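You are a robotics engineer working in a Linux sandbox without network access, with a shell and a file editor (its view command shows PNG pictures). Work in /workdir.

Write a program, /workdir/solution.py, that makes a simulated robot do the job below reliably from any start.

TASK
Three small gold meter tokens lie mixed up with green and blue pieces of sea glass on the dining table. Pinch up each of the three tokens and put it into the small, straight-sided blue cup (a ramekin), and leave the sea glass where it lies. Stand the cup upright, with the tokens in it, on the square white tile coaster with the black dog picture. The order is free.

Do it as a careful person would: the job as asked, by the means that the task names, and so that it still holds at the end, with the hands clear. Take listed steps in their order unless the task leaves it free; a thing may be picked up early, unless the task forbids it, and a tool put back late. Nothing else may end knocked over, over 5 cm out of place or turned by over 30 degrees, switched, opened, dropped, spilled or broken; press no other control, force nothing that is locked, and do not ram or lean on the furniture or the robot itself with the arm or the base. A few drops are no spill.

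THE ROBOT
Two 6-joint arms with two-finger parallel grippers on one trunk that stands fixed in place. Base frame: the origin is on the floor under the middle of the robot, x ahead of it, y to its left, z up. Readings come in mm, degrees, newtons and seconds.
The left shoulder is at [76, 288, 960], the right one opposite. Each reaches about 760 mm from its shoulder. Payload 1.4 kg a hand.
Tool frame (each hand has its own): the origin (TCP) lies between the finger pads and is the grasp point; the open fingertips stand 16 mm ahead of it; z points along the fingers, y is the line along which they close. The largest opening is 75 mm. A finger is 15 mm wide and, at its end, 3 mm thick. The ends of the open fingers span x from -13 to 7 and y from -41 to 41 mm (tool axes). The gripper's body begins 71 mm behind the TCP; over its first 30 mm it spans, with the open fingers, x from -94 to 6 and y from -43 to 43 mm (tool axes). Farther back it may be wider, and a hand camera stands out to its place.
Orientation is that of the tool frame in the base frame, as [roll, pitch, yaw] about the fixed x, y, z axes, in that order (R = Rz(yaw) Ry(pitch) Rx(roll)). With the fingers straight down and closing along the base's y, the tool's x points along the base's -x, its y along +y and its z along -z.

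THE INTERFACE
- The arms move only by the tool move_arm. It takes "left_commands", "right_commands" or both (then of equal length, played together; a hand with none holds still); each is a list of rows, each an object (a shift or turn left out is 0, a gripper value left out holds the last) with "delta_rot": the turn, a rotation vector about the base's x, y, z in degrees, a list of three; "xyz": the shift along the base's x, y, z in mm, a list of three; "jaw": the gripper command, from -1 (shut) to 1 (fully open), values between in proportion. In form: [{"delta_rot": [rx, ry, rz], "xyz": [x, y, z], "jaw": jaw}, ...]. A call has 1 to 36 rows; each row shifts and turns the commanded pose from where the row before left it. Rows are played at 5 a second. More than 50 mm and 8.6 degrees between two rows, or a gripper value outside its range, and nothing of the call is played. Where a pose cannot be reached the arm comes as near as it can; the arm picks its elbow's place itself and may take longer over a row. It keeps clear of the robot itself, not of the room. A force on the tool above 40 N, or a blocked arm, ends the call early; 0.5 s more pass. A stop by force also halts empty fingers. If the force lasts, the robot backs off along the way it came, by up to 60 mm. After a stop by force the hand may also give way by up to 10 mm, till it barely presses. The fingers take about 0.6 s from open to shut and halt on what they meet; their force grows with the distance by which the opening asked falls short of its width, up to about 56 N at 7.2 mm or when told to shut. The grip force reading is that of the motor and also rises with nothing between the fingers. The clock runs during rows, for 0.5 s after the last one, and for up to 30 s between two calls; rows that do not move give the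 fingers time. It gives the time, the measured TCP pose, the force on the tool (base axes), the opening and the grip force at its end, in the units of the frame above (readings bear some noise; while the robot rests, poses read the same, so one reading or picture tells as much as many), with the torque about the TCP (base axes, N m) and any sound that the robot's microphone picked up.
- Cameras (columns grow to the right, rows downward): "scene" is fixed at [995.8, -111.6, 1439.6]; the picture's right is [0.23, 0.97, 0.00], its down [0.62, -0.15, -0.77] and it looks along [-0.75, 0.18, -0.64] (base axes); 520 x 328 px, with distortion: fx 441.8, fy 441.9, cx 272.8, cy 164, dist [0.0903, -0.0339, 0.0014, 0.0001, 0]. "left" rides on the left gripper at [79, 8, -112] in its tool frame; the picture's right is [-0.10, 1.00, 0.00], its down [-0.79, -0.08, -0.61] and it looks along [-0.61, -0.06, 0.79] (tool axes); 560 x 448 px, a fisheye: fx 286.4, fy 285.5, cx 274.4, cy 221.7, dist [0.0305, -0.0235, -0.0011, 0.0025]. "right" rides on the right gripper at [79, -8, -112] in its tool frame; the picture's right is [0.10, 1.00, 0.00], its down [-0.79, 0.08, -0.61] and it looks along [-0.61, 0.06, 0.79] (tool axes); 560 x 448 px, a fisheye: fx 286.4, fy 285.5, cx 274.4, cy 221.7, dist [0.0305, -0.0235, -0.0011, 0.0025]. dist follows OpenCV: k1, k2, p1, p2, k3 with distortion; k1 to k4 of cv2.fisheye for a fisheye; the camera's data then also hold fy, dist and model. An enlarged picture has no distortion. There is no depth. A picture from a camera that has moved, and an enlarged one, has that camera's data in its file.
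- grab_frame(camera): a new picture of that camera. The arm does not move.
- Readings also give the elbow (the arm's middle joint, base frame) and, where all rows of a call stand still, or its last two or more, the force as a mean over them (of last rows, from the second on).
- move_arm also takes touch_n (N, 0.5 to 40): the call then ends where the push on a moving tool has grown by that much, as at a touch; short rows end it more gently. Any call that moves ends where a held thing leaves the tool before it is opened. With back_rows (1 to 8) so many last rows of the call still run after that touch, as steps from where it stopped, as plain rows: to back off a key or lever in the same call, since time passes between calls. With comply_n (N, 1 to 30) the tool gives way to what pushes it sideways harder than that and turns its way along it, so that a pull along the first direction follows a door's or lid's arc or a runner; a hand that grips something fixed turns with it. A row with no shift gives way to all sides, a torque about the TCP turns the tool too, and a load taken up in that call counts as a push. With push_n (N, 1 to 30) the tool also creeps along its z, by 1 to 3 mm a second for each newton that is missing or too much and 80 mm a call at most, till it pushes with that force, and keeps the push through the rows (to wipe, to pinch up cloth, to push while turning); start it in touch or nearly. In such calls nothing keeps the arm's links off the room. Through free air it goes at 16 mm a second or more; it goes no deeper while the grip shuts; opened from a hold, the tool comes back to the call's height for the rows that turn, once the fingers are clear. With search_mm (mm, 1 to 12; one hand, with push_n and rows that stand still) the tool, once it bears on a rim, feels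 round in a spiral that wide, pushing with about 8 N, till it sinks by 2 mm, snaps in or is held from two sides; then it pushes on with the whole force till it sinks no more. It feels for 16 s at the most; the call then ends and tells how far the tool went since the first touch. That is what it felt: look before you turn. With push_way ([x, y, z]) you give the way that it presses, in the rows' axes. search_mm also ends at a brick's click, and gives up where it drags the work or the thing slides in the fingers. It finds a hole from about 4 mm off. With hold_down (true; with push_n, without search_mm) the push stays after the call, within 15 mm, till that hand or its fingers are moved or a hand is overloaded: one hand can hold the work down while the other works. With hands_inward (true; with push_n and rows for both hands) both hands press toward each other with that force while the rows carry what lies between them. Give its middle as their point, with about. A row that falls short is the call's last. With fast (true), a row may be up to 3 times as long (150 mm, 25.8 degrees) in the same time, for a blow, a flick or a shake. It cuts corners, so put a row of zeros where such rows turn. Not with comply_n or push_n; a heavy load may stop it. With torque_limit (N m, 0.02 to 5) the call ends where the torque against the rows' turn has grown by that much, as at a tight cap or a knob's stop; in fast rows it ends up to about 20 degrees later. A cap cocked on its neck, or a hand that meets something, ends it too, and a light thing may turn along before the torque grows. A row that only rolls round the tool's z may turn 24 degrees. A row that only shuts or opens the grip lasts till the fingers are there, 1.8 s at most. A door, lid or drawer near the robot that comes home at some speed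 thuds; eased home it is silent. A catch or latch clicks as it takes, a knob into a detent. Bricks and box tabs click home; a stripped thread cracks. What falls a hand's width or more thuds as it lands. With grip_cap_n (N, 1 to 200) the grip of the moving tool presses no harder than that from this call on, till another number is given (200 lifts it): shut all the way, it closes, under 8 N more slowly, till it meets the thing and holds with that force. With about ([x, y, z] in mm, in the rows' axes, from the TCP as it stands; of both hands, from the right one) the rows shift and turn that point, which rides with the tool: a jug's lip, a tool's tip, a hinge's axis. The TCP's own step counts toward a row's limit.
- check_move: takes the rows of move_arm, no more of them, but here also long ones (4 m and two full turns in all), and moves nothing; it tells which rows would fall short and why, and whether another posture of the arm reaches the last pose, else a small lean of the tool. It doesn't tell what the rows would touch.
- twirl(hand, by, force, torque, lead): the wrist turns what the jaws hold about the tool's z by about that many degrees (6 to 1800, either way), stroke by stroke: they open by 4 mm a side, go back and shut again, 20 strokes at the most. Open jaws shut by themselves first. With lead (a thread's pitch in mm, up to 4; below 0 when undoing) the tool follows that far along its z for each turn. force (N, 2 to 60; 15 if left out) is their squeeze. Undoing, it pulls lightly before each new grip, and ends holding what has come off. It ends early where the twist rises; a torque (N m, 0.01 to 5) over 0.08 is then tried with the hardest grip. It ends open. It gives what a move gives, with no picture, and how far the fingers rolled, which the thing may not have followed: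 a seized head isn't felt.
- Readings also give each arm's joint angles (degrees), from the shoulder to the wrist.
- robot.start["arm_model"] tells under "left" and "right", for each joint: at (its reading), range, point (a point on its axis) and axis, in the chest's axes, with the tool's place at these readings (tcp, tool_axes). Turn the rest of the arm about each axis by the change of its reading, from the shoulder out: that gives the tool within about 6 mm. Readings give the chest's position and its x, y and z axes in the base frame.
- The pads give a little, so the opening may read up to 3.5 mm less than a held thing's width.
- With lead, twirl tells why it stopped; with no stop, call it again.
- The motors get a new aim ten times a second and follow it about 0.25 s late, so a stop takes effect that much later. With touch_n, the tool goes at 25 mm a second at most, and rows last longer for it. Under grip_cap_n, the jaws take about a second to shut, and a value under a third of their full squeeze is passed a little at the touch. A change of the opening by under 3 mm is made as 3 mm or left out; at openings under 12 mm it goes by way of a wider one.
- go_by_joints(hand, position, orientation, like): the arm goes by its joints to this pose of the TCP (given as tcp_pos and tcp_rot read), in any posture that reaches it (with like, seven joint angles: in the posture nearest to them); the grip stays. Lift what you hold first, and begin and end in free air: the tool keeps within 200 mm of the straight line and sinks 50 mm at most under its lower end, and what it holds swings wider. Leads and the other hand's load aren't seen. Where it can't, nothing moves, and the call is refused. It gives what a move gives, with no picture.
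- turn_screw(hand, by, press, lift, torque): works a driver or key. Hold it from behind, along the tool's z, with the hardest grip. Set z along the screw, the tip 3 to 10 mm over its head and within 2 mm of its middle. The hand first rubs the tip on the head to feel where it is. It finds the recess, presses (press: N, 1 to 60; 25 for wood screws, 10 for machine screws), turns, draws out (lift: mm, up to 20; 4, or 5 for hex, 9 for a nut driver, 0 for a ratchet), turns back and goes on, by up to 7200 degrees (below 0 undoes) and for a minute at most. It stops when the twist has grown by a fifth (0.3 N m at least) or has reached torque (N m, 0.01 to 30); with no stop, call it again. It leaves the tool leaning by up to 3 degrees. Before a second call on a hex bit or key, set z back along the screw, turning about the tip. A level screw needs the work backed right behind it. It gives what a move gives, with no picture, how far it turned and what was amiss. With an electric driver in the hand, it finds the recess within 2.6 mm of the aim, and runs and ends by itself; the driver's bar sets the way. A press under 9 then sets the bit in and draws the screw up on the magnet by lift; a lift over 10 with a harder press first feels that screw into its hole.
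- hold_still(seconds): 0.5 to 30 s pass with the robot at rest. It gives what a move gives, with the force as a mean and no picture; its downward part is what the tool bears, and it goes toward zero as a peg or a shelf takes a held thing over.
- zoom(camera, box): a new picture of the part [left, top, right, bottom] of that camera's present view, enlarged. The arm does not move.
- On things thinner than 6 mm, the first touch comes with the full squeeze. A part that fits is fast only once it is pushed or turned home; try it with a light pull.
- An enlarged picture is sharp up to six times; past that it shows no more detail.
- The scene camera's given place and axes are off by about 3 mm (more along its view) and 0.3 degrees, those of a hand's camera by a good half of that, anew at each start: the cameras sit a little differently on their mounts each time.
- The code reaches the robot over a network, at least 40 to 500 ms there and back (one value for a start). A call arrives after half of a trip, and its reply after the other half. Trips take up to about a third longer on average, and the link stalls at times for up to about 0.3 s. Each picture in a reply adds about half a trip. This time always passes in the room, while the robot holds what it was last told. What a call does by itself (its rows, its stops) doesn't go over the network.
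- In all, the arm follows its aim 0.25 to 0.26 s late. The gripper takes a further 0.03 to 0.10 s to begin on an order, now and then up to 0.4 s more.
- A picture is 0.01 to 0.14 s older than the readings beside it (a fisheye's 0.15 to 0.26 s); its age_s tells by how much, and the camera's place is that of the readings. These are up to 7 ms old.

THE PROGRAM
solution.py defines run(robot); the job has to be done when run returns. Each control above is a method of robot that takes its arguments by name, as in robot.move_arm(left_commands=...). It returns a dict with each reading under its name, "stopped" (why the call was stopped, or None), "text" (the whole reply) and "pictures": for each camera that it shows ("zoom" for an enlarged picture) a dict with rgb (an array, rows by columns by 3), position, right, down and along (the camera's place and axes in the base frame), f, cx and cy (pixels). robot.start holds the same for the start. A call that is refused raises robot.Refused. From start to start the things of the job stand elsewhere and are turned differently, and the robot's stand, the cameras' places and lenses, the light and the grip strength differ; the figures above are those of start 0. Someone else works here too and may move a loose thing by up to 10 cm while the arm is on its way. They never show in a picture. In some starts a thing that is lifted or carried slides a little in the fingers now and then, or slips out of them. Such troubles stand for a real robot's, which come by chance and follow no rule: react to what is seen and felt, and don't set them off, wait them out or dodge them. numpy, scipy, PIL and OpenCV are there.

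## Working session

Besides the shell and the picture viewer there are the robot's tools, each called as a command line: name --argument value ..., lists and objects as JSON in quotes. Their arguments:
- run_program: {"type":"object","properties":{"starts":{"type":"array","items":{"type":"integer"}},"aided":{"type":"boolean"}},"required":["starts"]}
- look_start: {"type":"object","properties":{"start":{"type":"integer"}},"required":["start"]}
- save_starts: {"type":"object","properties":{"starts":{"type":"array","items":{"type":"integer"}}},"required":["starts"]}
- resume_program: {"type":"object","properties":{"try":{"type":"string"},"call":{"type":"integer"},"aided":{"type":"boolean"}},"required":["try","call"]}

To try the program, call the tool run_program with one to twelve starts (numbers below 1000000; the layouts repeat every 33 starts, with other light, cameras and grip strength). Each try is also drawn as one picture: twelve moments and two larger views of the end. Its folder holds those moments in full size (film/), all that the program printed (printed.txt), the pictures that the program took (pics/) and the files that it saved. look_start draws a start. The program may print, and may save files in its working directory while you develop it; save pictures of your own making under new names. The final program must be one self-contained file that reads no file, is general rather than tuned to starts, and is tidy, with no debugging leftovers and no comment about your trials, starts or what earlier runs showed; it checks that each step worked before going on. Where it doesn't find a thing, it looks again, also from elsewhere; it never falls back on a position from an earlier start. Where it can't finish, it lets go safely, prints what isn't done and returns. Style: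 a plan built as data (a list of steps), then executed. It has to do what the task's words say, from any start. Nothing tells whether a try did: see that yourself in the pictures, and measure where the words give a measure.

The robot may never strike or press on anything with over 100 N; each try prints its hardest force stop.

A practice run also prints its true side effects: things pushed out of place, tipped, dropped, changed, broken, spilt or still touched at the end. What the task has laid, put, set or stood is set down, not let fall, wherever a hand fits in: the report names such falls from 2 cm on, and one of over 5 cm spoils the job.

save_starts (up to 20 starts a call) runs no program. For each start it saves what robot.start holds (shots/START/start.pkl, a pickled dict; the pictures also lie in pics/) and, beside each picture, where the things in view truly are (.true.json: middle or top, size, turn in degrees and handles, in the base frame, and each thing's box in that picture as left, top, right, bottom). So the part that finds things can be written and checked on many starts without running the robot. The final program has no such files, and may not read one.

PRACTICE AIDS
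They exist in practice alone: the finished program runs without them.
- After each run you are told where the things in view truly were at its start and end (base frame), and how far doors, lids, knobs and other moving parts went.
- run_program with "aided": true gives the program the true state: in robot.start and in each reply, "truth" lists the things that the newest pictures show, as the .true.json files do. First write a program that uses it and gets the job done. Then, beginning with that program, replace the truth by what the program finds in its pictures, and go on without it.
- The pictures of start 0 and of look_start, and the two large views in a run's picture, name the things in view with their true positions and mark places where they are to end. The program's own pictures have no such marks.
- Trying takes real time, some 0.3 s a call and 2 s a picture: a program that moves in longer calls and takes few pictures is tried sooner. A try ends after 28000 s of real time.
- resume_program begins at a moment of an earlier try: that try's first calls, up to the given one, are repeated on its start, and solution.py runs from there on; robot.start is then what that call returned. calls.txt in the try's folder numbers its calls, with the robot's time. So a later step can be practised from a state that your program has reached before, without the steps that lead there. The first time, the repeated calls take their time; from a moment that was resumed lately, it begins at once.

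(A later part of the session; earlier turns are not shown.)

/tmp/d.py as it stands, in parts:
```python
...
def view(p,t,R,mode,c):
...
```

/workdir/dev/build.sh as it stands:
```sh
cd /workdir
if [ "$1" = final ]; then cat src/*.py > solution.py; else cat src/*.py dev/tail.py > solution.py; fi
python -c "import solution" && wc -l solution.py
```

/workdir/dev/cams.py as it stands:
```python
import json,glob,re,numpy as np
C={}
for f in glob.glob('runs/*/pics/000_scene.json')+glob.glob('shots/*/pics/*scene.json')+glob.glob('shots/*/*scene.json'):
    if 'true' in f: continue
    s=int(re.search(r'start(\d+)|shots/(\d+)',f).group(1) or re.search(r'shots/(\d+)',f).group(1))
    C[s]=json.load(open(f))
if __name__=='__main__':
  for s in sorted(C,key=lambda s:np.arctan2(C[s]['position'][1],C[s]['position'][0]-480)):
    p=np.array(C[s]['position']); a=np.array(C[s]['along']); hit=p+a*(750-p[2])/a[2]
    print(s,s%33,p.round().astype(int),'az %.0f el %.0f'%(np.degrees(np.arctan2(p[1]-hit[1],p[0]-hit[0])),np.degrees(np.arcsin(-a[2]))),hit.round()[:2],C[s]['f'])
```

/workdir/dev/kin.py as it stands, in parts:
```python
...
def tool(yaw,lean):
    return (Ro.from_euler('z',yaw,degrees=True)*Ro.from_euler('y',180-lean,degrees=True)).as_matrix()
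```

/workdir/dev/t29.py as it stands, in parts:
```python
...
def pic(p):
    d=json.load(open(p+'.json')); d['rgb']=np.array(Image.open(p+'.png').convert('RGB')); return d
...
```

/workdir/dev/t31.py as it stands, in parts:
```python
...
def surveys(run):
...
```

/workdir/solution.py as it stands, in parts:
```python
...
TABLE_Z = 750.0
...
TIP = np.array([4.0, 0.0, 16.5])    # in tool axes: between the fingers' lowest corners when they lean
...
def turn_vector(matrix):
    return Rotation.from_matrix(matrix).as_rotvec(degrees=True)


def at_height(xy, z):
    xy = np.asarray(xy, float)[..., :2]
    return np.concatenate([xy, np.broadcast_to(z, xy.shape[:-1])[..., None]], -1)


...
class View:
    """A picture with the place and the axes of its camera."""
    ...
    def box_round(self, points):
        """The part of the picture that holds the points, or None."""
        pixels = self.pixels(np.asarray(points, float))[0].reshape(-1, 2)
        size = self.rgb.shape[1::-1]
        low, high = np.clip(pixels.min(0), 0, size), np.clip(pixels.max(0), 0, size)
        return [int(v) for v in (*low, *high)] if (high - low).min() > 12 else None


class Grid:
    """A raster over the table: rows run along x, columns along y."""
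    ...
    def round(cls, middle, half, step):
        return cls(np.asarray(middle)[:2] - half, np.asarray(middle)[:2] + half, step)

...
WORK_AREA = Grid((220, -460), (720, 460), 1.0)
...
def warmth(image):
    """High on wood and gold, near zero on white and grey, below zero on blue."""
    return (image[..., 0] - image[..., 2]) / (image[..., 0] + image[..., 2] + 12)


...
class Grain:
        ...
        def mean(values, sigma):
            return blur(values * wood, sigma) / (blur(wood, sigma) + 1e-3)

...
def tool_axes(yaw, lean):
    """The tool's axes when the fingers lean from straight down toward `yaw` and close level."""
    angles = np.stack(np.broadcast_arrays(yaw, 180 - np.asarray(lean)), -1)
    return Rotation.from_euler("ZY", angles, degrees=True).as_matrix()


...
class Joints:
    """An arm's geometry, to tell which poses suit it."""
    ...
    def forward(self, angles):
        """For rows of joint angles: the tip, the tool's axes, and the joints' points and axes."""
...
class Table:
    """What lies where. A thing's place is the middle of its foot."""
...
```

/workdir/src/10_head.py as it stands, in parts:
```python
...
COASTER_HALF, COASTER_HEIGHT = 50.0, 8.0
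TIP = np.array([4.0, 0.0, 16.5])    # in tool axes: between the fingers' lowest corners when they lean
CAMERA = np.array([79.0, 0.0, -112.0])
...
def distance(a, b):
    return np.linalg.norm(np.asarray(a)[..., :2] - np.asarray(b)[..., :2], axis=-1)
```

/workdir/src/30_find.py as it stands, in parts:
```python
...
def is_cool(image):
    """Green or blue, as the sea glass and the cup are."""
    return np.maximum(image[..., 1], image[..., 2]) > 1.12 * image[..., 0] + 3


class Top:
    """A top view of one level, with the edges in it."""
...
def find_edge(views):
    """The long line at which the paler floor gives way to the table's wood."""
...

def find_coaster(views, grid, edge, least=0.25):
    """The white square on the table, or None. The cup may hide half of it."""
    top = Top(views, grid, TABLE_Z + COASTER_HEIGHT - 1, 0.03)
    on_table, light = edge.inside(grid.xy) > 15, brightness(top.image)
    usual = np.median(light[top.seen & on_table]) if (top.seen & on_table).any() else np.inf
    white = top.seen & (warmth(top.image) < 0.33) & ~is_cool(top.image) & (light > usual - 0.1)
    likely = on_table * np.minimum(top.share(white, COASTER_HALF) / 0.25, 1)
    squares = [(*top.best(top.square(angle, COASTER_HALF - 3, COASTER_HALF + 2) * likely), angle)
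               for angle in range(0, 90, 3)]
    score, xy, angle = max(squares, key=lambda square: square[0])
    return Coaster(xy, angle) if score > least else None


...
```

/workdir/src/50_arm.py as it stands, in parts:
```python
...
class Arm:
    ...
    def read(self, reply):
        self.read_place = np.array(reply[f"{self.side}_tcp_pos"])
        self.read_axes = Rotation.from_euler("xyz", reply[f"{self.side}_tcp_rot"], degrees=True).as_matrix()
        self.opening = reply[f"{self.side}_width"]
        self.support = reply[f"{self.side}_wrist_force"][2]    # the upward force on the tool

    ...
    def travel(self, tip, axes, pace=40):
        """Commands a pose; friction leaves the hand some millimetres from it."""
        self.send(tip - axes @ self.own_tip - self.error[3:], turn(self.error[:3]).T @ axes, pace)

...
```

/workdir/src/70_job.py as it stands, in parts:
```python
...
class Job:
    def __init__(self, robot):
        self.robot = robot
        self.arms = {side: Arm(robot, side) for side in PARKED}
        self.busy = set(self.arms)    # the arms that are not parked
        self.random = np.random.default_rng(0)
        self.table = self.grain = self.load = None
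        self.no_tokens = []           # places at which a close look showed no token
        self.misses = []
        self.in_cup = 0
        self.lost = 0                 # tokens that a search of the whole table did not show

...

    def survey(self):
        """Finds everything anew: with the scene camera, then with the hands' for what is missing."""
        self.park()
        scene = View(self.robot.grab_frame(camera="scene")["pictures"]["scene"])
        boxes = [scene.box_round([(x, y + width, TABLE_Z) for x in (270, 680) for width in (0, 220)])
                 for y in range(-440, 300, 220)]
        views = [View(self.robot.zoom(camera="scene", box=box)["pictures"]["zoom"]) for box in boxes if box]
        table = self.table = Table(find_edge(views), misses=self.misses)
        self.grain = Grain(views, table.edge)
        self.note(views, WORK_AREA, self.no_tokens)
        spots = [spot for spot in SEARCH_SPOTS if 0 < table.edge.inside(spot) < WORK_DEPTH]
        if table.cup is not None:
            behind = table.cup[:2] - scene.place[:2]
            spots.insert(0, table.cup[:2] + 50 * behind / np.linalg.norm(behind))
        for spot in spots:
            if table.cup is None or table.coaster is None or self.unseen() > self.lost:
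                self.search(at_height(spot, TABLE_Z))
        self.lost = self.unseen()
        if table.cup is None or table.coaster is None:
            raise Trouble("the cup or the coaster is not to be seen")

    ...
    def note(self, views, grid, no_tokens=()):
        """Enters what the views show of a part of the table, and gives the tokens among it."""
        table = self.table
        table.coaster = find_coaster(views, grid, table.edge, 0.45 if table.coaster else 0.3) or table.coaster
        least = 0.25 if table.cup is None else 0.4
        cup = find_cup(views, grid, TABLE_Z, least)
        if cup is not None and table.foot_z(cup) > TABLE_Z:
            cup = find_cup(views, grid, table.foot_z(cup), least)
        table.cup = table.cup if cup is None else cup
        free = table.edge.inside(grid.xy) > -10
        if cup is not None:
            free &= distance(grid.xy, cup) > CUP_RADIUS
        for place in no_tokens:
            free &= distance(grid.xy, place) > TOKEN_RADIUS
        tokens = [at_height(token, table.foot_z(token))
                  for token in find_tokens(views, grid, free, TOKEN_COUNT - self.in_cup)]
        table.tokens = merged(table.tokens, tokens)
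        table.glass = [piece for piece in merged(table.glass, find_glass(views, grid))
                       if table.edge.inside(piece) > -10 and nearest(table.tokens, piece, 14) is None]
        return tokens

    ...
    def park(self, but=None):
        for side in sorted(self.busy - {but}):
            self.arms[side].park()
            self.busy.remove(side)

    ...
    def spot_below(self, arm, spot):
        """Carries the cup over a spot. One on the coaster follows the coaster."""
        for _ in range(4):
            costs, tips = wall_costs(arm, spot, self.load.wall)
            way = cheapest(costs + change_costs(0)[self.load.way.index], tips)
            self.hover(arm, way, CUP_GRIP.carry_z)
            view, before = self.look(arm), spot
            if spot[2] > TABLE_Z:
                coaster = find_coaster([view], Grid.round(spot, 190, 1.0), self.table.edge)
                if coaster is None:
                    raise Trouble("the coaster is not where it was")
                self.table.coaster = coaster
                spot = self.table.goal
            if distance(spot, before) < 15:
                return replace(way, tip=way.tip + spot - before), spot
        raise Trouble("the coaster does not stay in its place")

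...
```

```bash
cd /workdir && cat > dev/t32.py <<'E'
import sys,pickle
sys.path.insert(0,'dev'); sys.path.insert(0,'.')
from solution import *
from cams import C
np.set_printoptions(precision=0,suppress=True,linewidth=200)
st=pickle.load(open('shots/341/start.pkl','rb'))
def skeleton(side,tip,tool):
    J=Joints(st,side); angles=J.angles[None].copy(); tips=np.array([tip],float); tools=tool[None]
    for _ in range(40):
        t,tl,points,axes=J.forward(angles)
        miss=np.hstack([tips-t,200*np.radians(turn_vector(tools@tl.transpose(0,2,1)))])
        slope=np.concatenate([np.cross(axes,t[:,None]-points),200*axes],-1)
        ch=np.degrees(np.linalg.solve(slope@slope.transpose(0,2,1)+25*np.eye(6),slope@miss[...,None])[...,0])
        angles+=ch/np.maximum(np.abs(ch).max(1,keepdims=True)/20,1)
    print(side,tip,'ang',angles[0],'miss',np.abs(miss).max().round(1),points[0].tolist().__repr__()[:0],*points[0])
    tcp=tips[0]-tool@TIP
    return np.array([points[0,2],tcp-240*tool[:,2],tcp])
area=at_height(Grid((350,-330),(620,250),30).xy.reshape(-1,2),TABLE_Z)
def gaps(j,cam):
    bones=np.linspace(j[:-1],j[1:],8).reshape(-1,3); rays=area-cam; rays/=np.linalg.norm(rays,axis=1)[:,None]
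    return np.linalg.norm(np.cross(rays[:,None],bones-cam),axis=-1).min(1)
P={}
for side,s in (('left',1),('right',-1)):
    P[side]=[skeleton(side,(230,400*s,985),tool_axes(0,10)),skeleton(side,(240,110*s,985),tool_axes(0,0)),skeleton(side,(210,110*s,985),tool_axes(-30*s,0))]
for s in sorted(C,key=lambda s:np.arctan2(C[s]['position'][1],C[s]['position'][0]-480)):
    cam=np.array(C[s]['position']); side='left' if cam[1]>0 else 'right'
    g=[gaps(j,cam) for j in P[side]]
    if g[0].min()<150: print(s,cam,' '.join('min %3.0f share %.2f |'%(x.min(),(x<90).mean()) for x in g))
E
python dev/t32.py
```

```text
left (230, 400, 985) ang [-28. -16. 112.  75.  85. -28.] miss 0.0  [ 60. 300. 919.] [ 77. 309. 960.] [  15.  276. 1214.] [ 236.  395. 1246.] [ 280.  418. 1179.] [ 252.  400. 1139.]
left (240, 110, 985) ang [40.  6. 94. 81. 90. 40.] miss 0.0  [ 60. 300. 919.] [ 75. 287. 960.] [  95.  271. 1223.] [ 288.  110. 1242.] [ 318.   85. 1168.] [ 288.  110. 1132.]
left (210, 110, 985) ang [48.  3. 96. 80. 90. 18.] miss 0.0  [ 60. 300. 919.] [ 73. 285. 960.] [  84.  273. 1223.] [ 252.   86. 1242.] [ 278.   57. 1168.] [ 252.   86. 1132.]
right (230, -400, 985) ang [-28. -16. 112.  75.  85. -28.] miss 0.0  [  60. -300.  919.] [  78. -309.  960.] [  15. -276. 1214.] [ 236. -395. 1246.] [ 280. -419. 1179.] [ 252. -400. 1139.]
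right (240, -110, 985) ang [40.  6. 94. 81. 90. 40.] miss 0.0  [  60. -300.  919.] [  75. -287.  960.] [  95. -271. 1223.] [ 288. -110. 1242.] [ 318.  -85. 1168.] [ 288. -110. 1132.]
right (210, -110, 985) ang [48.  3. 96. 80. 90. 18.] miss 0.0  [  60. -300.  919.] [  73. -285.  960.] [  84. -273. 1223.] [ 252.  -86. 1242.] [ 278.  -57. 1168.] [ 252.  -86. 1132.]
341 [  83. -611. 1327.] min   2 share 0.94 | min  13 share 0.17 | min  27 share 0.11 |
316 [ 148. -593. 1464.] min  22 share 0.77 | min  24 share 0.16 | min  52 share 0.08 |
324 [ 254. -686. 1396.] min  81 share 0.10 | min  69 share 0.03 | min 100 share 0.00 |
304 [ 275. -709. 1391.] min  89 share 0.01 | min  79 share 0.02 | min 109 share 0.00 |
389 [ 435. -639. 1443.] min 149 share 0.00 | min 136 share 0.00 | min 166 share 0.00 |
109 [ 401.  515. 1314.] min 146 share 0.00 | min 128 share 0.00 | min 159 share 0.00 |
106 [ 302.  852. 1621.] min 105 share 0.00 | min  88 share 0.01 | min 119 share 0.00 |
226 [ 341.  549. 1436.] min 123 share 0.00 | min 102 share 0.00 | min 133 share 0.00 |
13 [ 337.  560. 1638.] min 132 share 0.00 | min 100 share 0.00 | min 130 share 0.00 |
351 [ 290.  573. 1356.] min  95 share 0.00 | min  77 share 0.04 | min 108 share 0.00 |
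376 [ 240.  543. 1639.] min  97 share 0.00 | min  50 share 0.14 | min  81 share 0.03 |
227 [ 188.  579. 1429.] min  43 share 0.66 | min  29 share 0.19 | min  59 share 0.08 |
```

```bash
cd /workdir && sed -i 's/P\[side\]=.*/P[side]=[skeleton(side,(230,400*s,985),tool_axes(0,10)),skeleton(side,(170,100*s,985),tool_axes(-60*s,0)),skeleton(side,(180,60*s,985),tool_axes(-60*s,0)),skeleton(side,(150,110*s,985),tool_axes(-60*s,0))]/' dev/t32.py && python dev/t32.py; ls src; grep -n "PARKED\|def park" src/*.py
```

```text
left (230, 400, 985) ang [-28. -16. 112.  75.  85. -28.] miss 0.0  [ 60. 300. 919.] [ 77. 309. 960.] [  15.  276. 1214.] [ 236.  395. 1246.] [ 280.  418. 1179.] [ 252.  400. 1139.]
left (170, 100, 985) ang [61.  1. 99. 80. 90.  1.] miss 0.0  [ 60. 300. 919.] [ 70. 283. 960.] [  72.  278. 1224.] [ 194.   58. 1242.] [ 213.   24. 1168.] [ 194.   58. 1132.]
left (180, 60, 985) ang [63. 10. 89. 81. 90.  3.] miss 0.0  [ 60. 300. 919.] [ 69. 282. 960.] [  90.  242. 1220.] [ 204.   18. 1242.] [ 222.  -17. 1168.] [ 204.   18. 1132.]
left (150, 110, 985) ang [ 64.  -3. 103.  80.  90.   4.] miss 0.0  [ 60. 300. 919.] [ 69. 282. 960.] [  63.  294. 1224.] [ 174.   68. 1242.] [ 191.   33. 1168.] [ 174.   68. 1132.]
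right (230, -400, 985) ang [-28. -16. 112.  75.  85. -28.] miss 0.0  [  60. -300.  919.] [  78. -309.  960.] [  15. -276. 1214.] [ 236. -395. 1246.] [ 280. -419. 1179.] [ 252. -400. 1139.]
right (170, -100, 985) ang [61.  1. 99. 80. 90.  1.] miss 0.0  [  60. -300.  919.] [  70. -282.  960.] [  72. -278. 1224.] [ 194.  -58. 1242.] [ 213.  -24. 1168.] [ 194.  -58. 1132.]
right (180, -60, 985) ang [63. 10. 89. 81. 90.  3.] miss 0.0  [  60. -300.  919.] [  69. -282.  960.] [  89. -242. 1220.] [ 204.  -18. 1242.] [ 222.   17. 1168.] [ 204.  -18. 1132.]
right (150, -110, 985) ang [ 64.  -3. 103.  80.  90.   4.] miss 0.0  [  60. -300.  919.] [  69. -282.  960.] [  63. -294. 1224.] [ 174.  -68. 1242.] [ 191.  -33. 1168.] [ 174.  -68. 1132.]
341 [  83. -611. 1327.] min   2 share 0.94 | min  69 share 0.02 | min  77 share 0.01 | min  85 share 0.01 |
316 [ 148. -593. 1464.] min  22 share 0.77 | min  94 share 0.00 | min  94 share 0.00 | min 111 share 0.00 |
324 [ 254. -686. 1396.] min  81 share 0.10 | min 142 share 0.00 | min 139 share 0.00 | min 161 share 0.00 |
304 [ 275. -709. 1391.] min  89 share 0.01 | min 152 share 0.00 | min 149 share 0.00 | min 170 share 0.00 |
389 [ 435. -639. 1443.] min 149 share 0.00 | min 207 share 0.00 | min 197 share 0.00 | min 227 share 0.00 |
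109 [ 401.  515. 1314.] min 146 share 0.00 | min 200 share 0.00 | min 190 share 0.00 | min 220 share 0.00 |
106 [ 302.  852. 1621.] min 105 share 0.00 | min 161 share 0.00 | min 152 share 0.00 | min 180 share 0.00 |
226 [ 341.  549. 1436.] min 123 share 0.00 | min 174 share 0.00 | min 164 share 0.00 | min 194 share 0.00 |
13 [ 337.  560. 1638.] min 132 share 0.00 | min 172 share 0.00 | min 162 share 0.00 | min 192 share 0.00 |
351 [ 290.  573. 1356.] min  95 share 0.00 | min 149 share 0.00 | min 142 share 0.00 | min 169 share 0.00 |
376 [ 240.  543. 1639.] min  97 share 0.00 | min 123 share 0.00 | min 119 share 0.00 | min 142 share 0.00 |
227 [ 188.  579. 1429.] min  43 share 0.66 | min 101 share 0.00 | min  98 share 0.00 | min 119 share 0.00 |
10_head.py
20_views.py
30_find.py
40_align.py
50_arm.py
60_plan.py
70_job.py
src/50_arm.py:5:PARKED = {"left": (230, 400, 985), "right": (230, -400, 985)}
src/50_arm.py:178:    def park(self):
src/50_arm.py:179:        self.travel(np.array(PARKED[self.side], float), tool_axes(0, 10))
src/70_job.py:53:        self.arms = {side: Arm(robot, side) for side in PARKED}
src/70_job.py:147:    def park(self, but=None):
```

```bash
cd /workdir && cp solution.py dev/final_023.py && python - <<'E'
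def sub(f,a,b):
    s=open(f).read(); assert s.count(a)==1,(f,a,s.count(a)); open(f,'w').write(s.replace(a,b))
sub('src/50_arm.py','''PARKED = {"left": (230, 400, 985), "right": (230, -400, 985)}
''','''SIDES = {"left": 1, "right": -1}
PARKED, TUCKED = np.array([230, 400, 985]), np.array([170, 100, 985])    # the left hand's places
TABLE_MIDDLE = at_height(Grid((350, -330), (620, 250), 30).xy.reshape(-1, 2), TABLE_Z)
''')
sub('src/50_arm.py','''        self.opening = reply[f"{self.side}_width"]
''','''        self.elbow = np.array(reply[f"{self.side}_elbow"])
        self.opening = reply[f"{self.side}_width"]
''')
sub('src/50_arm.py','''        self.travel(np.array(PARKED[self.side], float), tool_axes(0, 10))
''','''        self.travel(PARKED * [1, SIDES[self.side], 1], tool_axes(0, 10))

    def tuck(self):
        """Folds the arm in front of the trunk, where a camera at its side can look past it."""
        self.travel(TUCKED * [1, SIDES[self.side], 1], tool_axes(-60 * SIDES[self.side], 0))

    def hides_table(self, view):
        wrist = self.read_place - 240 * self.read_axes[:, 2]
        links = np.linspace([self.elbow, wrist], [wrist, self.read_place], 8).reshape(-1, 1, 3) - view.place
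        rays = TABLE_MIDDLE - view.place
        return (np.linalg.norm(np.cross(rays, links), axis=-1) < 100 * np.linalg.norm(rays, axis=-1)).any()
''')
sub('src/70_job.py','for side in PARKED}','for side in SIDES}')
sub('src/70_job.py','''    def survey(self):
        """Finds everything anew: with the scene camera, then with the hands' for what is missing."""
        self.park()
        scene = View(self.robot.grab_frame(camera="scene")["pictures"]["scene"])
        boxes = [scene.box_round([(x, y + width, TABLE_Z) for x in (270, 680) for width in (0, 220)])
                 for y in range(-440, 300, 220)]
        views = [View(self.robot.zoom(camera="scene", box=box)["pictures"]["zoom"]) for box in boxes if box]
        table = self.table = Table(find_edge(views), misses=self.misses)
''','''    def overview(self):
        """Enlarged pictures of the table from the scene camera, with no arm in their way."""
        self.park()
        scene = View(self.robot.grab_frame(camera="scene")["pictures"]["scene"])
        for side, arm in self.arms.items():
            if arm.hides_table(scene):
                self.busy.add(side)
                arm.tuck()
        boxes = [scene.box_round([(x, y + width, TABLE_Z) for x in (270, 680) for width in (0, 220)])
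                 for y in range(-440, 300, 220)]
        views = [View(self.robot.zoom(camera="scene", box=box)["pictures"]["zoom"]) for box in boxes if box]
        self.park()
        return views

    def survey(self):
        """Finds everything anew: with the scene camera, then with the hands' for what is missing."""
        views = self.overview()
        self.last_coaster = self.table and self.table.coaster
        table = self.table = Table(find_edge(views), misses=self.misses)
''')
sub('src/70_job.py','behind = table.cup[:2] - scene.place[:2]','behind = table.cup[:2] - views[0].place[:2]')
sub('src/70_job.py','self.table = self.grain = self.load = None','self.table = self.grain = self.load = self.last_coaster = None')
sub('src/70_job.py','''        table.coaster = find_coaster(views, grid, table.edge, 0.45 if table.coaster else 0.3) or table.coaster
''','''        last, least = (table.coaster, 0.45) if table.coaster else (self.last_coaster, 0.3)
        table.coaster = find_coaster(views, grid, table.edge, last, least) or table.coaster
''')
sub('src/70_job.py','find_coaster([view], Grid.round(spot, 190, 1.0), self.table.edge)','find_coaster([view], Grid.round(spot, 190, 1.0), self.table.edge, self.table.coaster)')
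sub('src/30_find.py','''def find_coaster(views, grid, edge, least=0.25):
    """The white square on the table, or None. The cup may hide half of it."""
''','''def find_coaster(views, grid, edge, last, least=0.25):
    """The white square on the table, or None.

    At first sight it has to be bright. Later the cup may shade and hide it, but it stays near where it last was.
    """
''')
sub('src/30_find.py','''    usual = np.median(light[top.seen & on_table]) if (top.seen & on_table).any() else np.inf
    white = top.seen & (warmth(top.image) < 0.33) & ~is_cool(top.image) & (light > usual - 0.1)
    likely = on_table * np.minimum(top.share(white, COASTER_HALF) / 0.25, 1)
''','''    if not (top.seen & on_table).any():
        return None
    light -= np.median(light[top.seen & on_table])
    white = top.seen & (warmth(top.image) < 0.33) & ~is_cool(top.image) & (light > -0.1)
    share = top.share(white, COASTER_HALF)
    likely = on_table * np.minimum(share / 0.25, 1)
    if last is None:
        likely *= np.clip(top.share(white * light, COASTER_HALF) / (0.5 * share + 1e-3), 0, 1)
    else:
        likely *= distance(grid.xy, last.middle) < MOVED_AT_MOST
''')
sub('src/10_head.py','''TIP = np.array''','''MOVED_AT_MOST = 130.0               # how far someone else may have moved a thing since it was seen
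TIP = np.array''')
E
sh dev/build.sh; cat > dev/t33.py <<'E'
import sys
sys.path.insert(0,'dev')
from t31 import *
import solution
def score(views,e,last):
    got=[]
    ob=Top.best
    def b(s,sc):
        o=ob(s,sc); got.append(o[0]); return o
    Top.best=b
    c=find_coaster(views,WORK_AREA,e,last,0.0); Top.best=ob
    return c,max(got)
def work(run):
    S=surveys(run)
    if not S: return None
    V=[[View(pic(p)) for p in z] for z in (S[0],S[-1])]; E=[find_edge(v) for v in V]
    a=score(V[0],E[0],None); b=score(V[1],E[1],a[0]); c=score(V[1],E[1],None)
    return run,a,b,c
if __name__=='__main__':
    old={r:x for r,x in pickle.load(open('/tmp/co.pkl','rb'))}
    with Pool(2) as p:
        for run,a,b,c in p.map(work,[r for r in old if '227' not in r]):
            t=old[run][0][0]
            print(run[5:],'old %.2f'%t[0],*['%.2f d%.0f'%(x[1],distance(x[0].middle,t[1])) for x in (a,b,c)],end=' | ')
E
time python dev/t33.py
```

```text
1235 solution.pymultiprocessing.pool.RemoteTraceback: 
"""
Traceback (most recent call last):
  File "/workdir/dev/t33.py", line 17, in work
    a=score(V[0],E[0],None); b=score(V[1],E[1],a[0]); c=score(V[1],E[1],None)
  File "/workdir/dev/t33.py", line 11, in score
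    c=find_coaster(views,WORK_AREA,e,last,0.0); Top.best=ob
  File "/workdir/solution.py", line 1214, in g
    if post: post(out,*a,**k)
             ~~~~^^^^^^^^^^^^
  File "/workdir/solution.py", line 1227, in <lambda>
    _wrap(None,_x,post=lambda o,*a,_x=_x,**k:_n('  ',_x,o))
                                             ~~^^^^^^^^^^^
  File "/workdir/solution.py", line 1208, in _n
    def _n(*a): _N.append('%d '%(len(_R[0].log)-1)+' '.join(_f(x) for x in a))
                                     ^^^^^^^^^
AttributeError: 'NoneType' object has no attribute 'log'
"""

The above exception was the direct cause of the following exception:

Traceback (most recent call last):
  File "/workdir/dev/t33.py", line 22, in <module>
    for run,a,b,c in p.map(work,[r for r in old if '227' not in r]):
                     ~~~~~^^^^^^^^^^^^^^^^^^^^^^^^^^^^^^^^^^^^^^^^^
AttributeError: 'NoneType' object has no attribute 'log'

real	0m7.165s
user	0m13.397s
sys	0m0.586s
```

```bash
cd /workdir && sh dev/build.sh final; time python dev/t33.py | fold -w 200
```

```text
1187 solution.py
018_start11 old 0.79 0.79 d0 0.52 d6 0.35 d6 | 019_start12 old 0.79 0.79 d0 0.65 d2 0.36 d2 | 019_start16 old 0.80 0.80 d0 0.54 d1 0.21 d2 | 018_start17 old 0.76 0.76 d0 0.52 d1 0.41 d1 | 018_start2 o
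ld 0.81 0.81 d0 0.57 d1 0.41 d1 | 018_start30 old 0.83 0.83 d0 0.57 d2 0.38 d2 | 012_start100 old 0.72 0.72 d0 0.55 d2 0.32 d2 | 019_start102 old 0.76 0.76 d0 0.63 d1 0.47 d1 | 012_start103 old 0.75 0
.75 d0 0.58 d0 0.33 d1 | 012_start104 old 0.83 0.83 d0 0.57 d3 0.39 d3 | 019_start106 old 0.70 0.70 d0 0.55 d0 0.55 d0 | 012_start108 old 0.77 0.77 d0 0.58 d0 0.42 d0 | 012_start109 old 0.63 0.63 d0 0
.51 d2 0.49 d2 | 012_start112 old 0.80 0.80 d0 0.60 d2 0.45 d2 | 012_start113 old 0.72 0.72 d0 0.56 d1 0.48 d1 | 014_start114 old 0.71 0.71 d0 0.59 d2 0.51 d2 | 016_start116 old 0.84 0.84 d0 0.84 d0 0
.84 d0 | 014_start118 old 0.78 0.78 d0 0.60 d1 0.44 d1 | 014_start119 old 0.81 0.81 d0 0.59 d1 0.39 d2 | 019_start120 old 0.82 0.82 d0 0.63 d0 0.28 d0 | 016_start121 old 0.79 0.79 d0 0.79 d0 0.79 d0 |
 014_start122 old 0.73 0.73 d0 0.59 d1 0.45 d1 | 014_start123 old 0.84 0.84 d0 0.56 d1 0.39 d1 | 014_start128 old 0.76 0.76 d0 0.59 d1 0.56 d1 | 016_start129 old 0.83 0.83 d0 0.83 d0 0.83 d0 | 017_sta
rt0 old 0.76 0.76 d0 0.53 d2 0.34 d2 | 017_start13 old 0.76 0.76 d0 0.54 d1 0.44 d1 | 017_start22 old 0.85 0.85 d0 0.63 d1 0.36 d1 | 017_start24 old 0.78 0.78 d0 0.56 d1 0.28 d1 | 017_start6 old 0.78 
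0.78 d0 0.50 d1 0.25 d218 | 019_start9 old 0.79 0.79 d0 0.57 d1 0.46 d1 | 018_start20 old 0.79 0.79 d0 0.61 d1 0.44 d1 | 018_start23 old 0.75 0.75 d0 0.56 d2 0.40 d2 | 020_start199 old 0.72 0.72 d0 0.
57 d1 0.34 d1 | 020_start202 old 0.82 0.82 d0 0.61 d1 0.44 d2 | 020_start203 old 0.87 0.87 d0 0.58 d1 0.39 d1 | 021_start206 old 0.81 0.81 d0 0.55 d1 0.32 d59 | 020_start208 old 0.83 0.83 d0 0.67 d1 0
.32 d1 | 021_start216 old 0.75 0.75 d0 0.61 d2 0.35 d1 | 020_start223 old 0.78 0.78 d0 0.60 d1 0.41 d1 | 020_start224 old 0.78 0.78 d0 0.59 d1 0.46 d1 | 020_start225 old 0.69 0.69 d0 0.56 d1 0.31 d3 |
 021_start226 old 0.71 0.71 d0 0.47 d4 0.46 d4 | 020_start229 old 0.84 0.84 d0 0.55 d3 0.26 d1 | 020_start230 old 0.75 0.75 d0 0.60 d2 0.55 d2 | 022_start198 old 0.77 0.77 d0 0.51 d1 0.36 d1 | 022_sta
rt200 old 0.80 0.80 d0 0.57 d1 0.43 d1 | 022_start201 old 0.74 0.74 d0 0.59 d1 0.36 d2 | 022_start204 old 0.77 0.77 d0 0.54 d2 0.38 d2 | 022_start205 old 0.79 0.79 d0 0.65 d1 0.31 d1 | 022_start207 ol
d 0.80 0.80 d0 0.63 d1 0.46 d1 | 022_start209 old 0.83 0.83 d0 0.60 d1 0.46 d1 | 022_start210 old 0.78 0.78 d0 0.59 d2 0.29 d2 | 022_start211 old 0.76 0.76 d0 0.54 d2 0.43 d4 | 022_start212 old 0.77 0
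.77 d0 0.49 d2 0.49 d2 | 022_start213 old 0.77 0.77 d0 0.64 d2 0.21 d1 | 022_start214 old 0.69 0.69 d0 0.50 d0 0.40 d0 | 023_start215 old 0.80 0.80 d0 0.57 d2 0.46 d2 | 023_start217 old 0.77 0.77 d0 0
.59 d1 0.34 d2 | 023_start218 old 0.74 0.74 d0 0.61 d1 0.40 d1 | 023_start219 old 0.84 0.84 d0 0.57 d2 0.42 d2 | 023_start220 old 0.82 0.82 d0 0.68 d0 0.43 d0 | 023_start221 old 0.71 0.71 d0 0.56 d0 0
.47 d0 | 023_start222 old 0.86 0.86 d0 0.62 d1 0.41 d1 | 023_start228 old 0.88 0.88 d0 0.54 d3 0.47 d2 | 023_start231 old 0.76 0.76 d0 0.60 d1 0.34 d1 | 023_start232 old 0.79 0.79 d0 0.59 d1 0.30 d591
 | 023_start234 old 0.81 0.81 d0 0.58 d1 0.36 d523 | 
real	2m14.325s
user	4m5.664s
sys	0m6.525s
```

```bash
cd /workdir && python - <<'E'
def sub(f,a,b):
    s=open(f).read(); assert s.count(a)==1,(f,a,s.count(a)); open(f,'w').write(s.replace(a,b))
sub('src/70_job.py','''        last, least = (table.coaster, 0.45) if table.coaster else (self.last_coaster, 0.3)
        table.coaster = find_coaster(views, grid, table.edge, last, least) or table.coaster
''','''        last, least = table.coaster or self.last_coaster, 0.3 if self.last_coaster and not table.coaster else 0.45
        table.coaster = find_coaster(views, grid, table.edge, last, least) or table.coaster
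''')
E
sh dev/build.sh; awk 'length>118' src/*.py
```

```text
1235 solution.py
```

run_program --starts '[227,221,341,316,324,304,351,376,392,398]'

```text
start 227: the program ran to its end; ended at 240 s after 169 calls; force stops 0; side effects: none; picture: runs/029_start227/film.png
truly, at the start (base frame, mm): meter token middle [416.0, 15.0, 751.0], turned -121.0 degrees; ramekin middle [519.0, -19.0, 771.0], turned -18.0 degrees; meter token middle [434.0, 80.0, 751.0], turned -20.0 degrees; meter token middle [463.0, 236.0, 751.0], turned -70.0 degrees; tile coaster middle [497.0, -181.0, 754.0], turned 19.0 degrees; sea glass middle [449.0, 160.0, 754.0], turned 180.0 degrees; sea glass middle [621.0, -30.0, 754.0], turned 180.0 degrees; sea glass middle [591.0, 110.0, 754.0], turned 180.0 degrees
truly, at the end (base frame, mm): ramekin middle [500.0, -183.0, 779.0], turned -14.0 degrees; meter token middle [502.0, -186.0, 768.0], turned -34.0 degrees; meter token middle [502.0, -186.0, 771.0], turned -86.0 degrees; tile coaster middle [497.0, -181.0, 754.0], turned 19.0 degrees; sea glass middle [449.0, 160.0, 754.0], turned 180.0 degrees
truly, parts that move: back charger bay slides from 0 (shut) to 0 (open) mm: -0 at the start, -0 to -0 on the way, -0 at the end; front charger bay slides from 0 (shut) to 0 (open) mm: -0 at the start, -0 to -0 on the way, -0 at the end; remote control battery flap turns from 0 (shut) to 125 (open) degrees: -0 at the start, -0 to -0 on the way, -0 at the end; remote control channel up button slides from 0 (shut) to 2 (open) mm: -0 at the start, -0 to -0 on the way, -0 at the end; remote control channel down button slides from 0 (shut) to 2 (open) mm: -0 at the start, -0 to -0 on the way, -0 at the end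; lighter switch slides from 0 (shut) to 10 (open) mm: 0 at the start, 0 to 0 on the way, 0 at the end
The tokens are in the cup, which stands on the coaster.

start 221: the program ran to its end; ended at 340 s after 268 calls; force stops 0; side effects: none; picture: runs/029_start221/film.png
truly, at the start (base frame, mm): meter token middle [566.0, -34.0, 751.0], turned -69.0 degrees; ramekin middle [423.0, -17.0, 771.0], turned -139.0 degrees; meter token middle [409.0, 78.0, 751.0], turned -61.0 degrees; meter token middle [371.0, 42.0, 751.0], turned -157.0 degrees; tile coaster middle [501.0, -148.0, 754.0], turned -29.0 degrees; sea glass middle [310.0, 42.0, 754.0], turned -135.0 degrees; sea glass middle [445.0, 107.0, 754.0], turned -135.0 degrees; sea glass middle [566.0, 29.0, 754.0], turned -135.0 degrees; back charger bay middle [504.0, 327.0, 786.0], slid to -0.0 (shut 0.0, open 0.0); front charger bay middle [475.0, 357.0, 786.0], slid to -0.0 (shut 0.0, open 0.0); battery charger middle [486.0, 334.0, 765.0], turned -135.0 degrees; arc lighter middle [448.0, 448.0, 757.0], turned -45.0 degrees; lighter switch middle [433.0, 433.0, 767.0], slid to 0.0 (shut 0.0, open 10.0); remote control battery flap middle [249.0, 461.0, 768.0], turned to -0.0 degrees (shut 0.0, open 125.0); candle snuffer middle [387.0, 472.0, 766.0], turned -45.0 degrees
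truly, at the end (base frame, mm): meter token middle [484.0, -138.0, 771.0], turned -79.0 degrees; ramekin middle [501.0, -152.0, 779.0], turned -140.0 degrees; meter token middle [489.0, -134.0, 765.0], turned -44.0 degrees; meter token middle [485.0, -137.0, 768.0], turned -164.0 degrees; tile coaster middle [501.0, -148.0, 754.0], turned -29.0 degrees; remote control battery flap middle [249.0, 461.0, 768.0], turned to -0.0 degrees (shut 0.0, open 125.0); remote control channel up button middle [317.0, 504.0, 772.0], slid to -0.0 (shut 0.0, open 2.0); remote control channel down button middle [292.0, 530.0, 772.0], slid to -0.0 (shut 0.0, open 2.0); remote control middle [299.0, 511.0, 760.0], turned -45.0 degrees; candle snuffer middle [387.0, 472.0, 766.0], turned -45.0 degrees; remote control power button middle [343.0, 555.0, 772.0], slid to -0.0 (shut 0.0, open 2.0); battery tester middle [177.0, 573.0, 766.0], turned -45.0 degrees; lighter switch middle [433.0, 433.0, 767.0], slid to 0.0 (shut 0.0, open 10.0); arc lighter middle [448.0, 448.0, 757.0], turned -45.0 degrees; front charger bay middle [475.0, 357.0, 786.0], slid to -0.0 (shut 0.0, open 0.0); battery charger middle [486.0, 334.0, 765.0], turned -135.0 degrees
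truly, parts that move: back charger bay slides from 0 (shut) to 0 (open) mm: -0 at the start, -0 to -0 on the way, -0 at the end; front charger bay slides from 0 (shut) to 0 (open) mm: -0 at the start, -0 to -0 on the way, -0 at the end; lighter switch slides from 0 (shut) to 10 (open) mm: 0 at the start, 0 to 0 on the way, 0 at the end; remote control battery flap turns from 0 (shut) to 125 (open) degrees: -0 at the start, -0 to -0 on the way, -0 at the end; remote control channel up button slides from 0 (shut) to 2 (open) mm: -0 at the start, -0 to -0 on the way, -0 at the end; remote control channel down button slides from 0 (shut) to 2 (open) mm: -0 at the start, -0 to -0 on the way, -0 at the end; remote control power button slides from 0 (shut) to 2 (open) mm: -0 at the start, -0 to -0 on the way, -0 at the end; battery tester test button slides from 0 (shut) to 2 (open) mm: -0 at the start, -0 to -0 on the way, -0 at the end
Looking and planning anew: no token shows under the hand.
Looking and planning anew: the token is not in the fingers.
Looking and planning anew: the right arm was stopped in row 9 (right hand): the held thing left the tool; the commanded pose is now the measured one.
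The tokens are in the cup, which stands on the coaster.

start 341: the program ran to its end; ended at 283 s after 194 calls; force stops 0; side effects: none; picture: runs/029_start341/film.png
truly, at the start (base frame, mm): meter token middle [506.0, 14.0, 751.0], turned 89.0 degrees; ramekin middle [559.0, 88.0, 771.0], turned -85.0 degrees; meter token middle [558.0, 159.0, 751.0], turned 34.0 degrees; meter token middle [540.0, 211.0, 751.0], turned -77.0 degrees; tile coaster middle [536.0, -207.0, 754.0], turned 45.0 degrees; sea glass middle [499.0, 160.0, 754.0], turned -180.0 degrees; sea glass middle [641.0, 111.0, 754.0], turned -180.0 degrees
truly, at the end (base frame, mm): meter token middle [541.0, -208.0, 768.0], turned 89.0 degrees; ramekin middle [543.0, -210.0, 779.0], turned -93.0 degrees; meter token middle [545.0, -211.0, 771.0], turned 73.0 degrees; tile coaster middle [536.0, -207.0, 754.0], turned 45.0 degrees; sea glass middle [499.0, 160.0, 754.0], turned -180.0 degrees
truly, parts that move: remote control battery flap turns from 0 (shut) to 125 (open) degrees: -0 at the start, -0 to -0 on the way, -0 at the end; back charger bay slides from 0 (shut) to 0 (open) mm: -0 at the start, -0 to -0 on the way, -0 at the end; front charger bay slides from 0 (shut) to 0 (open) mm: -0 at the start, -0 to -0 on the way, -0 at the end; lighter switch slides from 0 (shut) to 10 (open) mm: 0 at the start, 0 to 0 on the way, 0 at the end; remote control channel up button slides from 0 (shut) to 2 (open) mm: -0 at the start, -0 to -0 on the way, -0 at the end; remote control channel down button slides from 0 (shut) to 2 (open) mm: -0 at the start, -0 to -0 on the way, -0 at the end
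The tokens are in the cup, which stands on the coaster.

start 316: the program ran to its end; ended at 281 s after 214 calls; force stops 0; side effects: none; picture: runs/029_start316/film.png
truly, at the start (base frame, mm): meter token middle [419.0, 72.0, 751.0], turned 169.0 degrees; ramekin middle [501.0, -18.0, 771.0], turned -78.0 degrees; meter token middle [530.0, 153.0, 751.0], turned 128.0 degrees; meter token middle [595.0, 165.0, 751.0], turned -85.0 degrees; tile coaster middle [457.0, -174.0, 754.0], turned 53.0 degrees; sea glass middle [449.0, 160.0, 754.0], turned -180.0 degrees; sea glass middle [591.0, 111.0, 754.0], turned -180.0 degrees; sea glass middle [621.0, -30.0, 754.0], turned -180.0 degrees
truly, at the end (base frame, mm): meter token middle [456.0, -180.0, 765.0], turned -170.0 degrees; ramekin middle [453.0, -178.0, 779.0], turned -69.0 degrees; meter token middle [456.0, -182.0, 768.0], turned 113.0 degrees; meter token middle [458.0, -182.0, 771.0], turned -103.0 degrees; tile coaster middle [457.0, -174.0, 754.0], turned 53.0 degrees; sea glass middle [449.0, 160.0, 754.0], turned -180.0 degrees
truly, parts that move: back charger bay slides from 0 (shut) to 0 (open) mm: -0 at the start, -0 to -0 on the way, -0 at the end; front charger bay slides from 0 (shut) to 0 (open) mm: -0 at the start, -0 to -0 on the way, -0 at the end; remote control battery flap turns from 0 (shut) to 125 (open) degrees: -0 at the start, -0 to -0 on the way, -0 at the end; lighter switch slides from 0 (shut) to 10 (open) mm: 0 at the start, 0 to 0 on the way, 0 at the end; remote control channel up button slides from 0 (shut) to 2 (open) mm: -0 at the start, -0 to -0 on the way, -0 at the end
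The tokens are in the cup, which stands on the coaster.

start 324: the program ran to its end; ended at 280 s after 211 calls; force stops 0; side effects: none; picture: runs/029_start324/film.png
truly, at the start (base frame, mm): meter token middle [379.0, 40.0, 751.0], turned -174.0 degrees; ramekin middle [482.0, -24.0, 771.0], turned -179.0 degrees; meter token middle [423.0, 85.0, 751.0], turned -34.0 degrees; meter token middle [459.0, 68.0, 751.0], turned -76.0 degrees; tile coaster middle [406.0, -268.0, 754.0], turned 148.0 degrees; sea glass middle [399.0, 160.0, 754.0], turned 180.0 degrees; sea glass middle [541.0, 110.0, 754.0], turned 180.0 degrees; sea glass middle [571.0, -30.0, 754.0], turned 180.0 degrees
truly, at the end (base frame, mm): meter token middle [399.0, -270.0, 765.0], turned 155.0 degrees; ramekin middle [402.0, -267.0, 779.0], turned 155.0 degrees; meter token middle [404.0, -266.0, 768.0], turned -61.0 degrees; meter token middle [402.0, -267.0, 771.0], turned -133.0 degrees; tile coaster middle [406.0, -268.0, 754.0], turned 148.0 degrees; sea glass middle [399.0, 160.0, 754.0], turned 180.0 degrees
truly, parts that move: back charger bay slides from 0 (shut) to 0 (open) mm: -0 at the start, -0 to -0 on the way, -0 at the end; front charger bay slides from 0 (shut) to 0 (open) mm: -0 at the start, -0 to -0 on the way, -0 at the end; lighter switch slides from 0 (shut) to 10 (open) mm: 0 at the start, 0 to 0 on the way, 0 at the end
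The tokens are in the cup, which stands on the coaster.

start 304: the program ran to its end; ended at 309 s after 194 calls; force stops 0; side effects: none; picture: runs/029_start304/film.png
truly, at the start (base frame, mm): meter token middle [422.0, -117.0, 751.0], turned -10.0 degrees; ramekin middle [475.0, -29.0, 771.0], turned -140.0 degrees; meter token middle [372.0, 44.0, 751.0], turned -74.0 degrees; meter token middle [539.0, 112.0, 751.0], turned -35.0 degrees; tile coaster middle [462.0, -202.0, 754.0], turned -172.0 degrees; sea glass middle [399.0, 210.0, 754.0], turned 180.0 degrees; sea glass middle [541.0, 160.0, 754.0], turned 180.0 degrees; sea glass middle [571.0, 20.0, 754.0], turned 180.0 degrees
truly, at the end (base frame, mm): meter token middle [454.0, -206.0, 765.0], turned -11.0 degrees; ramekin middle [460.0, -204.0, 779.0], turned -155.0 degrees; meter token middle [457.0, -208.0, 768.0], turned -84.0 degrees; meter token middle [461.0, -204.0, 771.0], turned -47.0 degrees; tile coaster middle [462.0, -202.0, 754.0], turned -172.0 degrees; sea glass middle [399.0, 210.0, 754.0], turned 180.0 degrees
truly, parts that move: back charger bay slides from 0 (shut) to 0 (open) mm: -0 at the start, -0 to -0 on the way, -0 at the end; front charger bay slides from 0 (shut) to 0 (open) mm: -0 at the start, -0 to -0 on the way, -0 at the end; lighter switch slides from 0 (shut) to 10 (open) mm: 0 at the start, 0 to 0 on the way, 0 at the end
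The tokens are in the cup, which stands on the coaster.

start 351: the program ran to its end; ended at 259 s after 190 calls; force stops 0; side effects: none; picture: runs/029_start351/film.png
truly, at the start (base frame, mm): meter token middle [411.0, -56.0, 751.0], turned 114.0 degrees; ramekin middle [517.0, -8.0, 771.0], turned 171.0 degrees; meter token middle [413.0, 52.0, 751.0], turned 124.0 degrees; meter token middle [549.0, 83.0, 751.0], turned -102.0 degrees; tile coaster middle [486.0, -163.0, 754.0], turned 164.0 degrees; sea glass middle [449.0, 160.0, 754.0], turned -180.0 degrees; sea glass middle [591.0, 111.0, 754.0], turned -180.0 degrees; sea glass middle [621.0, -30.0, 754.0], turned -180.0 degrees
truly, at the end (base frame, mm): meter token middle [488.0, -167.0, 765.0], turned 137.0 degrees; ramekin middle [485.0, -166.0, 779.0], turned 173.0 degrees; meter token middle [483.0, -167.0, 768.0], turned 133.0 degrees; meter token middle [486.0, -167.0, 771.0], turned -107.0 degrees; tile coaster middle [486.0, -163.0, 754.0], turned 164.0 degrees; sea glass middle [449.0, 160.0, 754.0], turned -180.0 degrees
truly, parts that move: remote control battery flap turns from 0 (shut) to 125 (open) degrees: -0 at the start, -0 to -0 on the way, -0 at the end; back charger bay slides from 0 (shut) to 0 (open) mm: -0 at the start, -0 to -0 on the way, -0 at the end; front charger bay slides from 0 (shut) to 0 (open) mm: -0 at the start, -0 to -0 on the way, -0 at the end; lighter switch slides from 0 (shut) to 10 (open) mm: 0 at the start, 0 to 0 on the way, 0 at the end
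The tokens are in the cup, which stands on the coaster.

start 376: the program ran to its end; ended at 226 s after 191 calls; force stops 0; side effects: none; picture: runs/029_start376/film.png
truly, at the start (base frame, mm): meter token middle [415.0, 0.0, 751.0], turned -79.0 degrees; ramekin middle [518.0, -125.0, 771.0], turned 70.0 degrees; meter token middle [424.0, 56.0, 751.0], turned -118.0 degrees; meter token middle [435.0, -48.0, 751.0], turned 38.0 degrees; tile coaster middle [489.0, -293.0, 754.0], turned -43.0 degrees; sea glass middle [449.0, 110.0, 754.0], turned -180.0 degrees; sea glass middle [621.0, -80.0, 754.0], turned -180.0 degrees; sea glass middle [591.0, 61.0, 754.0], turned -180.0 degrees
truly, at the end (base frame, mm): meter token middle [486.0, -276.0, 768.0], turned -93.0 degrees; ramekin middle [492.0, -295.0, 779.0], turned 54.0 degrees; meter token middle [480.0, -275.0, 771.0], turned -147.0 degrees; meter token middle [479.0, -280.0, 765.0], turned 17.0 degrees; tile coaster middle [489.0, -293.0, 754.0], turned -43.0 degrees; sea glass middle [449.0, 110.0, 754.0], turned -180.0 degrees
truly, parts that move: back charger bay slides from 0 (shut) to 0 (open) mm: -0 at the start, -0 to -0 on the way, -0 at the end; front charger bay slides from 0 (shut) to 0 (open) mm: -0 at the start, -0 to -0 on the way, -0 at the end
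The tokens are in the cup, which stands on the coaster.

start 392: the program ran to its end; ended at 302 s after 223 calls; force stops 0; side effects: none; picture: runs/029_start392/film.png
truly, at the start (base frame, mm): meter token middle [416.0, 15.0, 751.0], turned -121.0 degrees; ramekin middle [519.0, -19.0, 771.0], turned -18.0 degrees; meter token middle [434.0, 80.0, 751.0], turned -20.0 degrees; meter token middle [463.0, 236.0, 751.0], turned -70.0 degrees; tile coaster middle [497.0, -181.0, 754.0], turned 19.0 degrees; sea glass middle [449.0, 160.0, 754.0], turned 180.0 degrees; sea glass middle [591.0, 110.0, 754.0], turned 180.0 degrees; sea glass middle [621.0, -30.0, 754.0], turned 180.0 degrees
truly, at the end (base frame, mm): meter token middle [502.0, -183.0, 765.0], turned -120.0 degrees; ramekin middle [498.0, -183.0, 779.0], turned -19.0 degrees; meter token middle [498.0, -184.0, 771.0], turned -57.0 degrees; meter token middle [499.0, -186.0, 768.0], turned -92.0 degrees; tile coaster middle [497.0, -181.0, 754.0], turned 19.0 degrees; sea glass middle [449.0, 160.0, 754.0], turned 180.0 degrees
truly, parts that move: remote control battery flap turns from 0 (shut) to 125 (open) degrees: -0 at the start, -0 to -0 on the way, -0 at the end; lighter switch slides from 0 (shut) to 10 (open) mm: 0 at the start, 0 to 0 on the way, 0 at the end; remote control channel up button slides from 0 (shut) to 2 (open) mm: -0 at the start, -0 to -0 on the way, -0 at the end; remote control channel down button slides from 0 (shut) to 2 (open) mm: -0 at the start, -0 to -0 on the way, -0 at the end; back charger bay slides from 0 (shut) to 0 (open) mm: -0 at the start, -0 to -0 on the way, -0 at the end; front charger bay slides from 0 (shut)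 to 0 (open) mm: -0 at the start, -0 to -0 on the way, -0 at the end
Looking and planning anew: the right arm was stopped in row 6 (right hand): the held thing left the tool; the commanded pose is now the measured one.
The tokens are in the cup, which stands on the coaster.

start 398: the program ran to its end; ended at 249 s after 190 calls; force stops 0; side effects: none; picture: runs/029_start398/film.png
truly, at the start (base frame, mm): meter token middle [314.0, -62.0, 751.0], turned 127.0 degrees; ramekin middle [390.0, -47.0, 771.0], turned 119.0 degrees; meter token middle [320.0, -15.0, 751.0], turned 177.0 degrees; meter token middle [497.0, -16.0, 751.0], turned 94.0 degrees; tile coaster middle [371.0, -289.0, 754.0], turned 15.0 degrees; sea glass middle [349.0, 110.0, 754.0], turned 180.0 degrees; sea glass middle [491.0, 60.0, 754.0], turned 180.0 degrees; sea glass middle [521.0, -80.0, 754.0], turned 180.0 degrees; candle lid middle [700.0, -200.0, 852.0], turned 180.0 degrees; jar candle middle [700.0, -200.0, 800.0], turned 180.0 degrees
truly, at the end (base frame, mm): meter token middle [370.0, -290.0, 771.0], turned 112.0 degrees; ramekin middle [368.0, -288.0, 779.0], turned 86.0 degrees; meter token middle [365.0, -291.0, 768.0], turned -151.0 degrees; meter token middle [369.0, -288.0, 765.0], turned 77.0 degrees; tile coaster middle [371.0, -289.0, 754.0], turned 15.0 degrees; sea glass middle [349.0, 110.0, 754.0], turned 180.0 degrees; remote control battery flap middle [602.0, 450.0, 768.0], turned to -0.0 degrees (shut 0.0, open 125.0)
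truly, parts that move: remote control battery flap turns from 0 (shut) to 125 (open) degrees: -0 at the start, -0 to -0 on the way, -0 at the end; back charger bay slides from 0 (shut) to 0 (open) mm: -0 at the start, -0 to -0 on the way, -0 at the end; front charger bay slides from 0 (shut) to 0 (open) mm: -0 at the start, -0 to -0 on the way, -0 at the end
The tokens are in the cup, which stands on the coaster.
```

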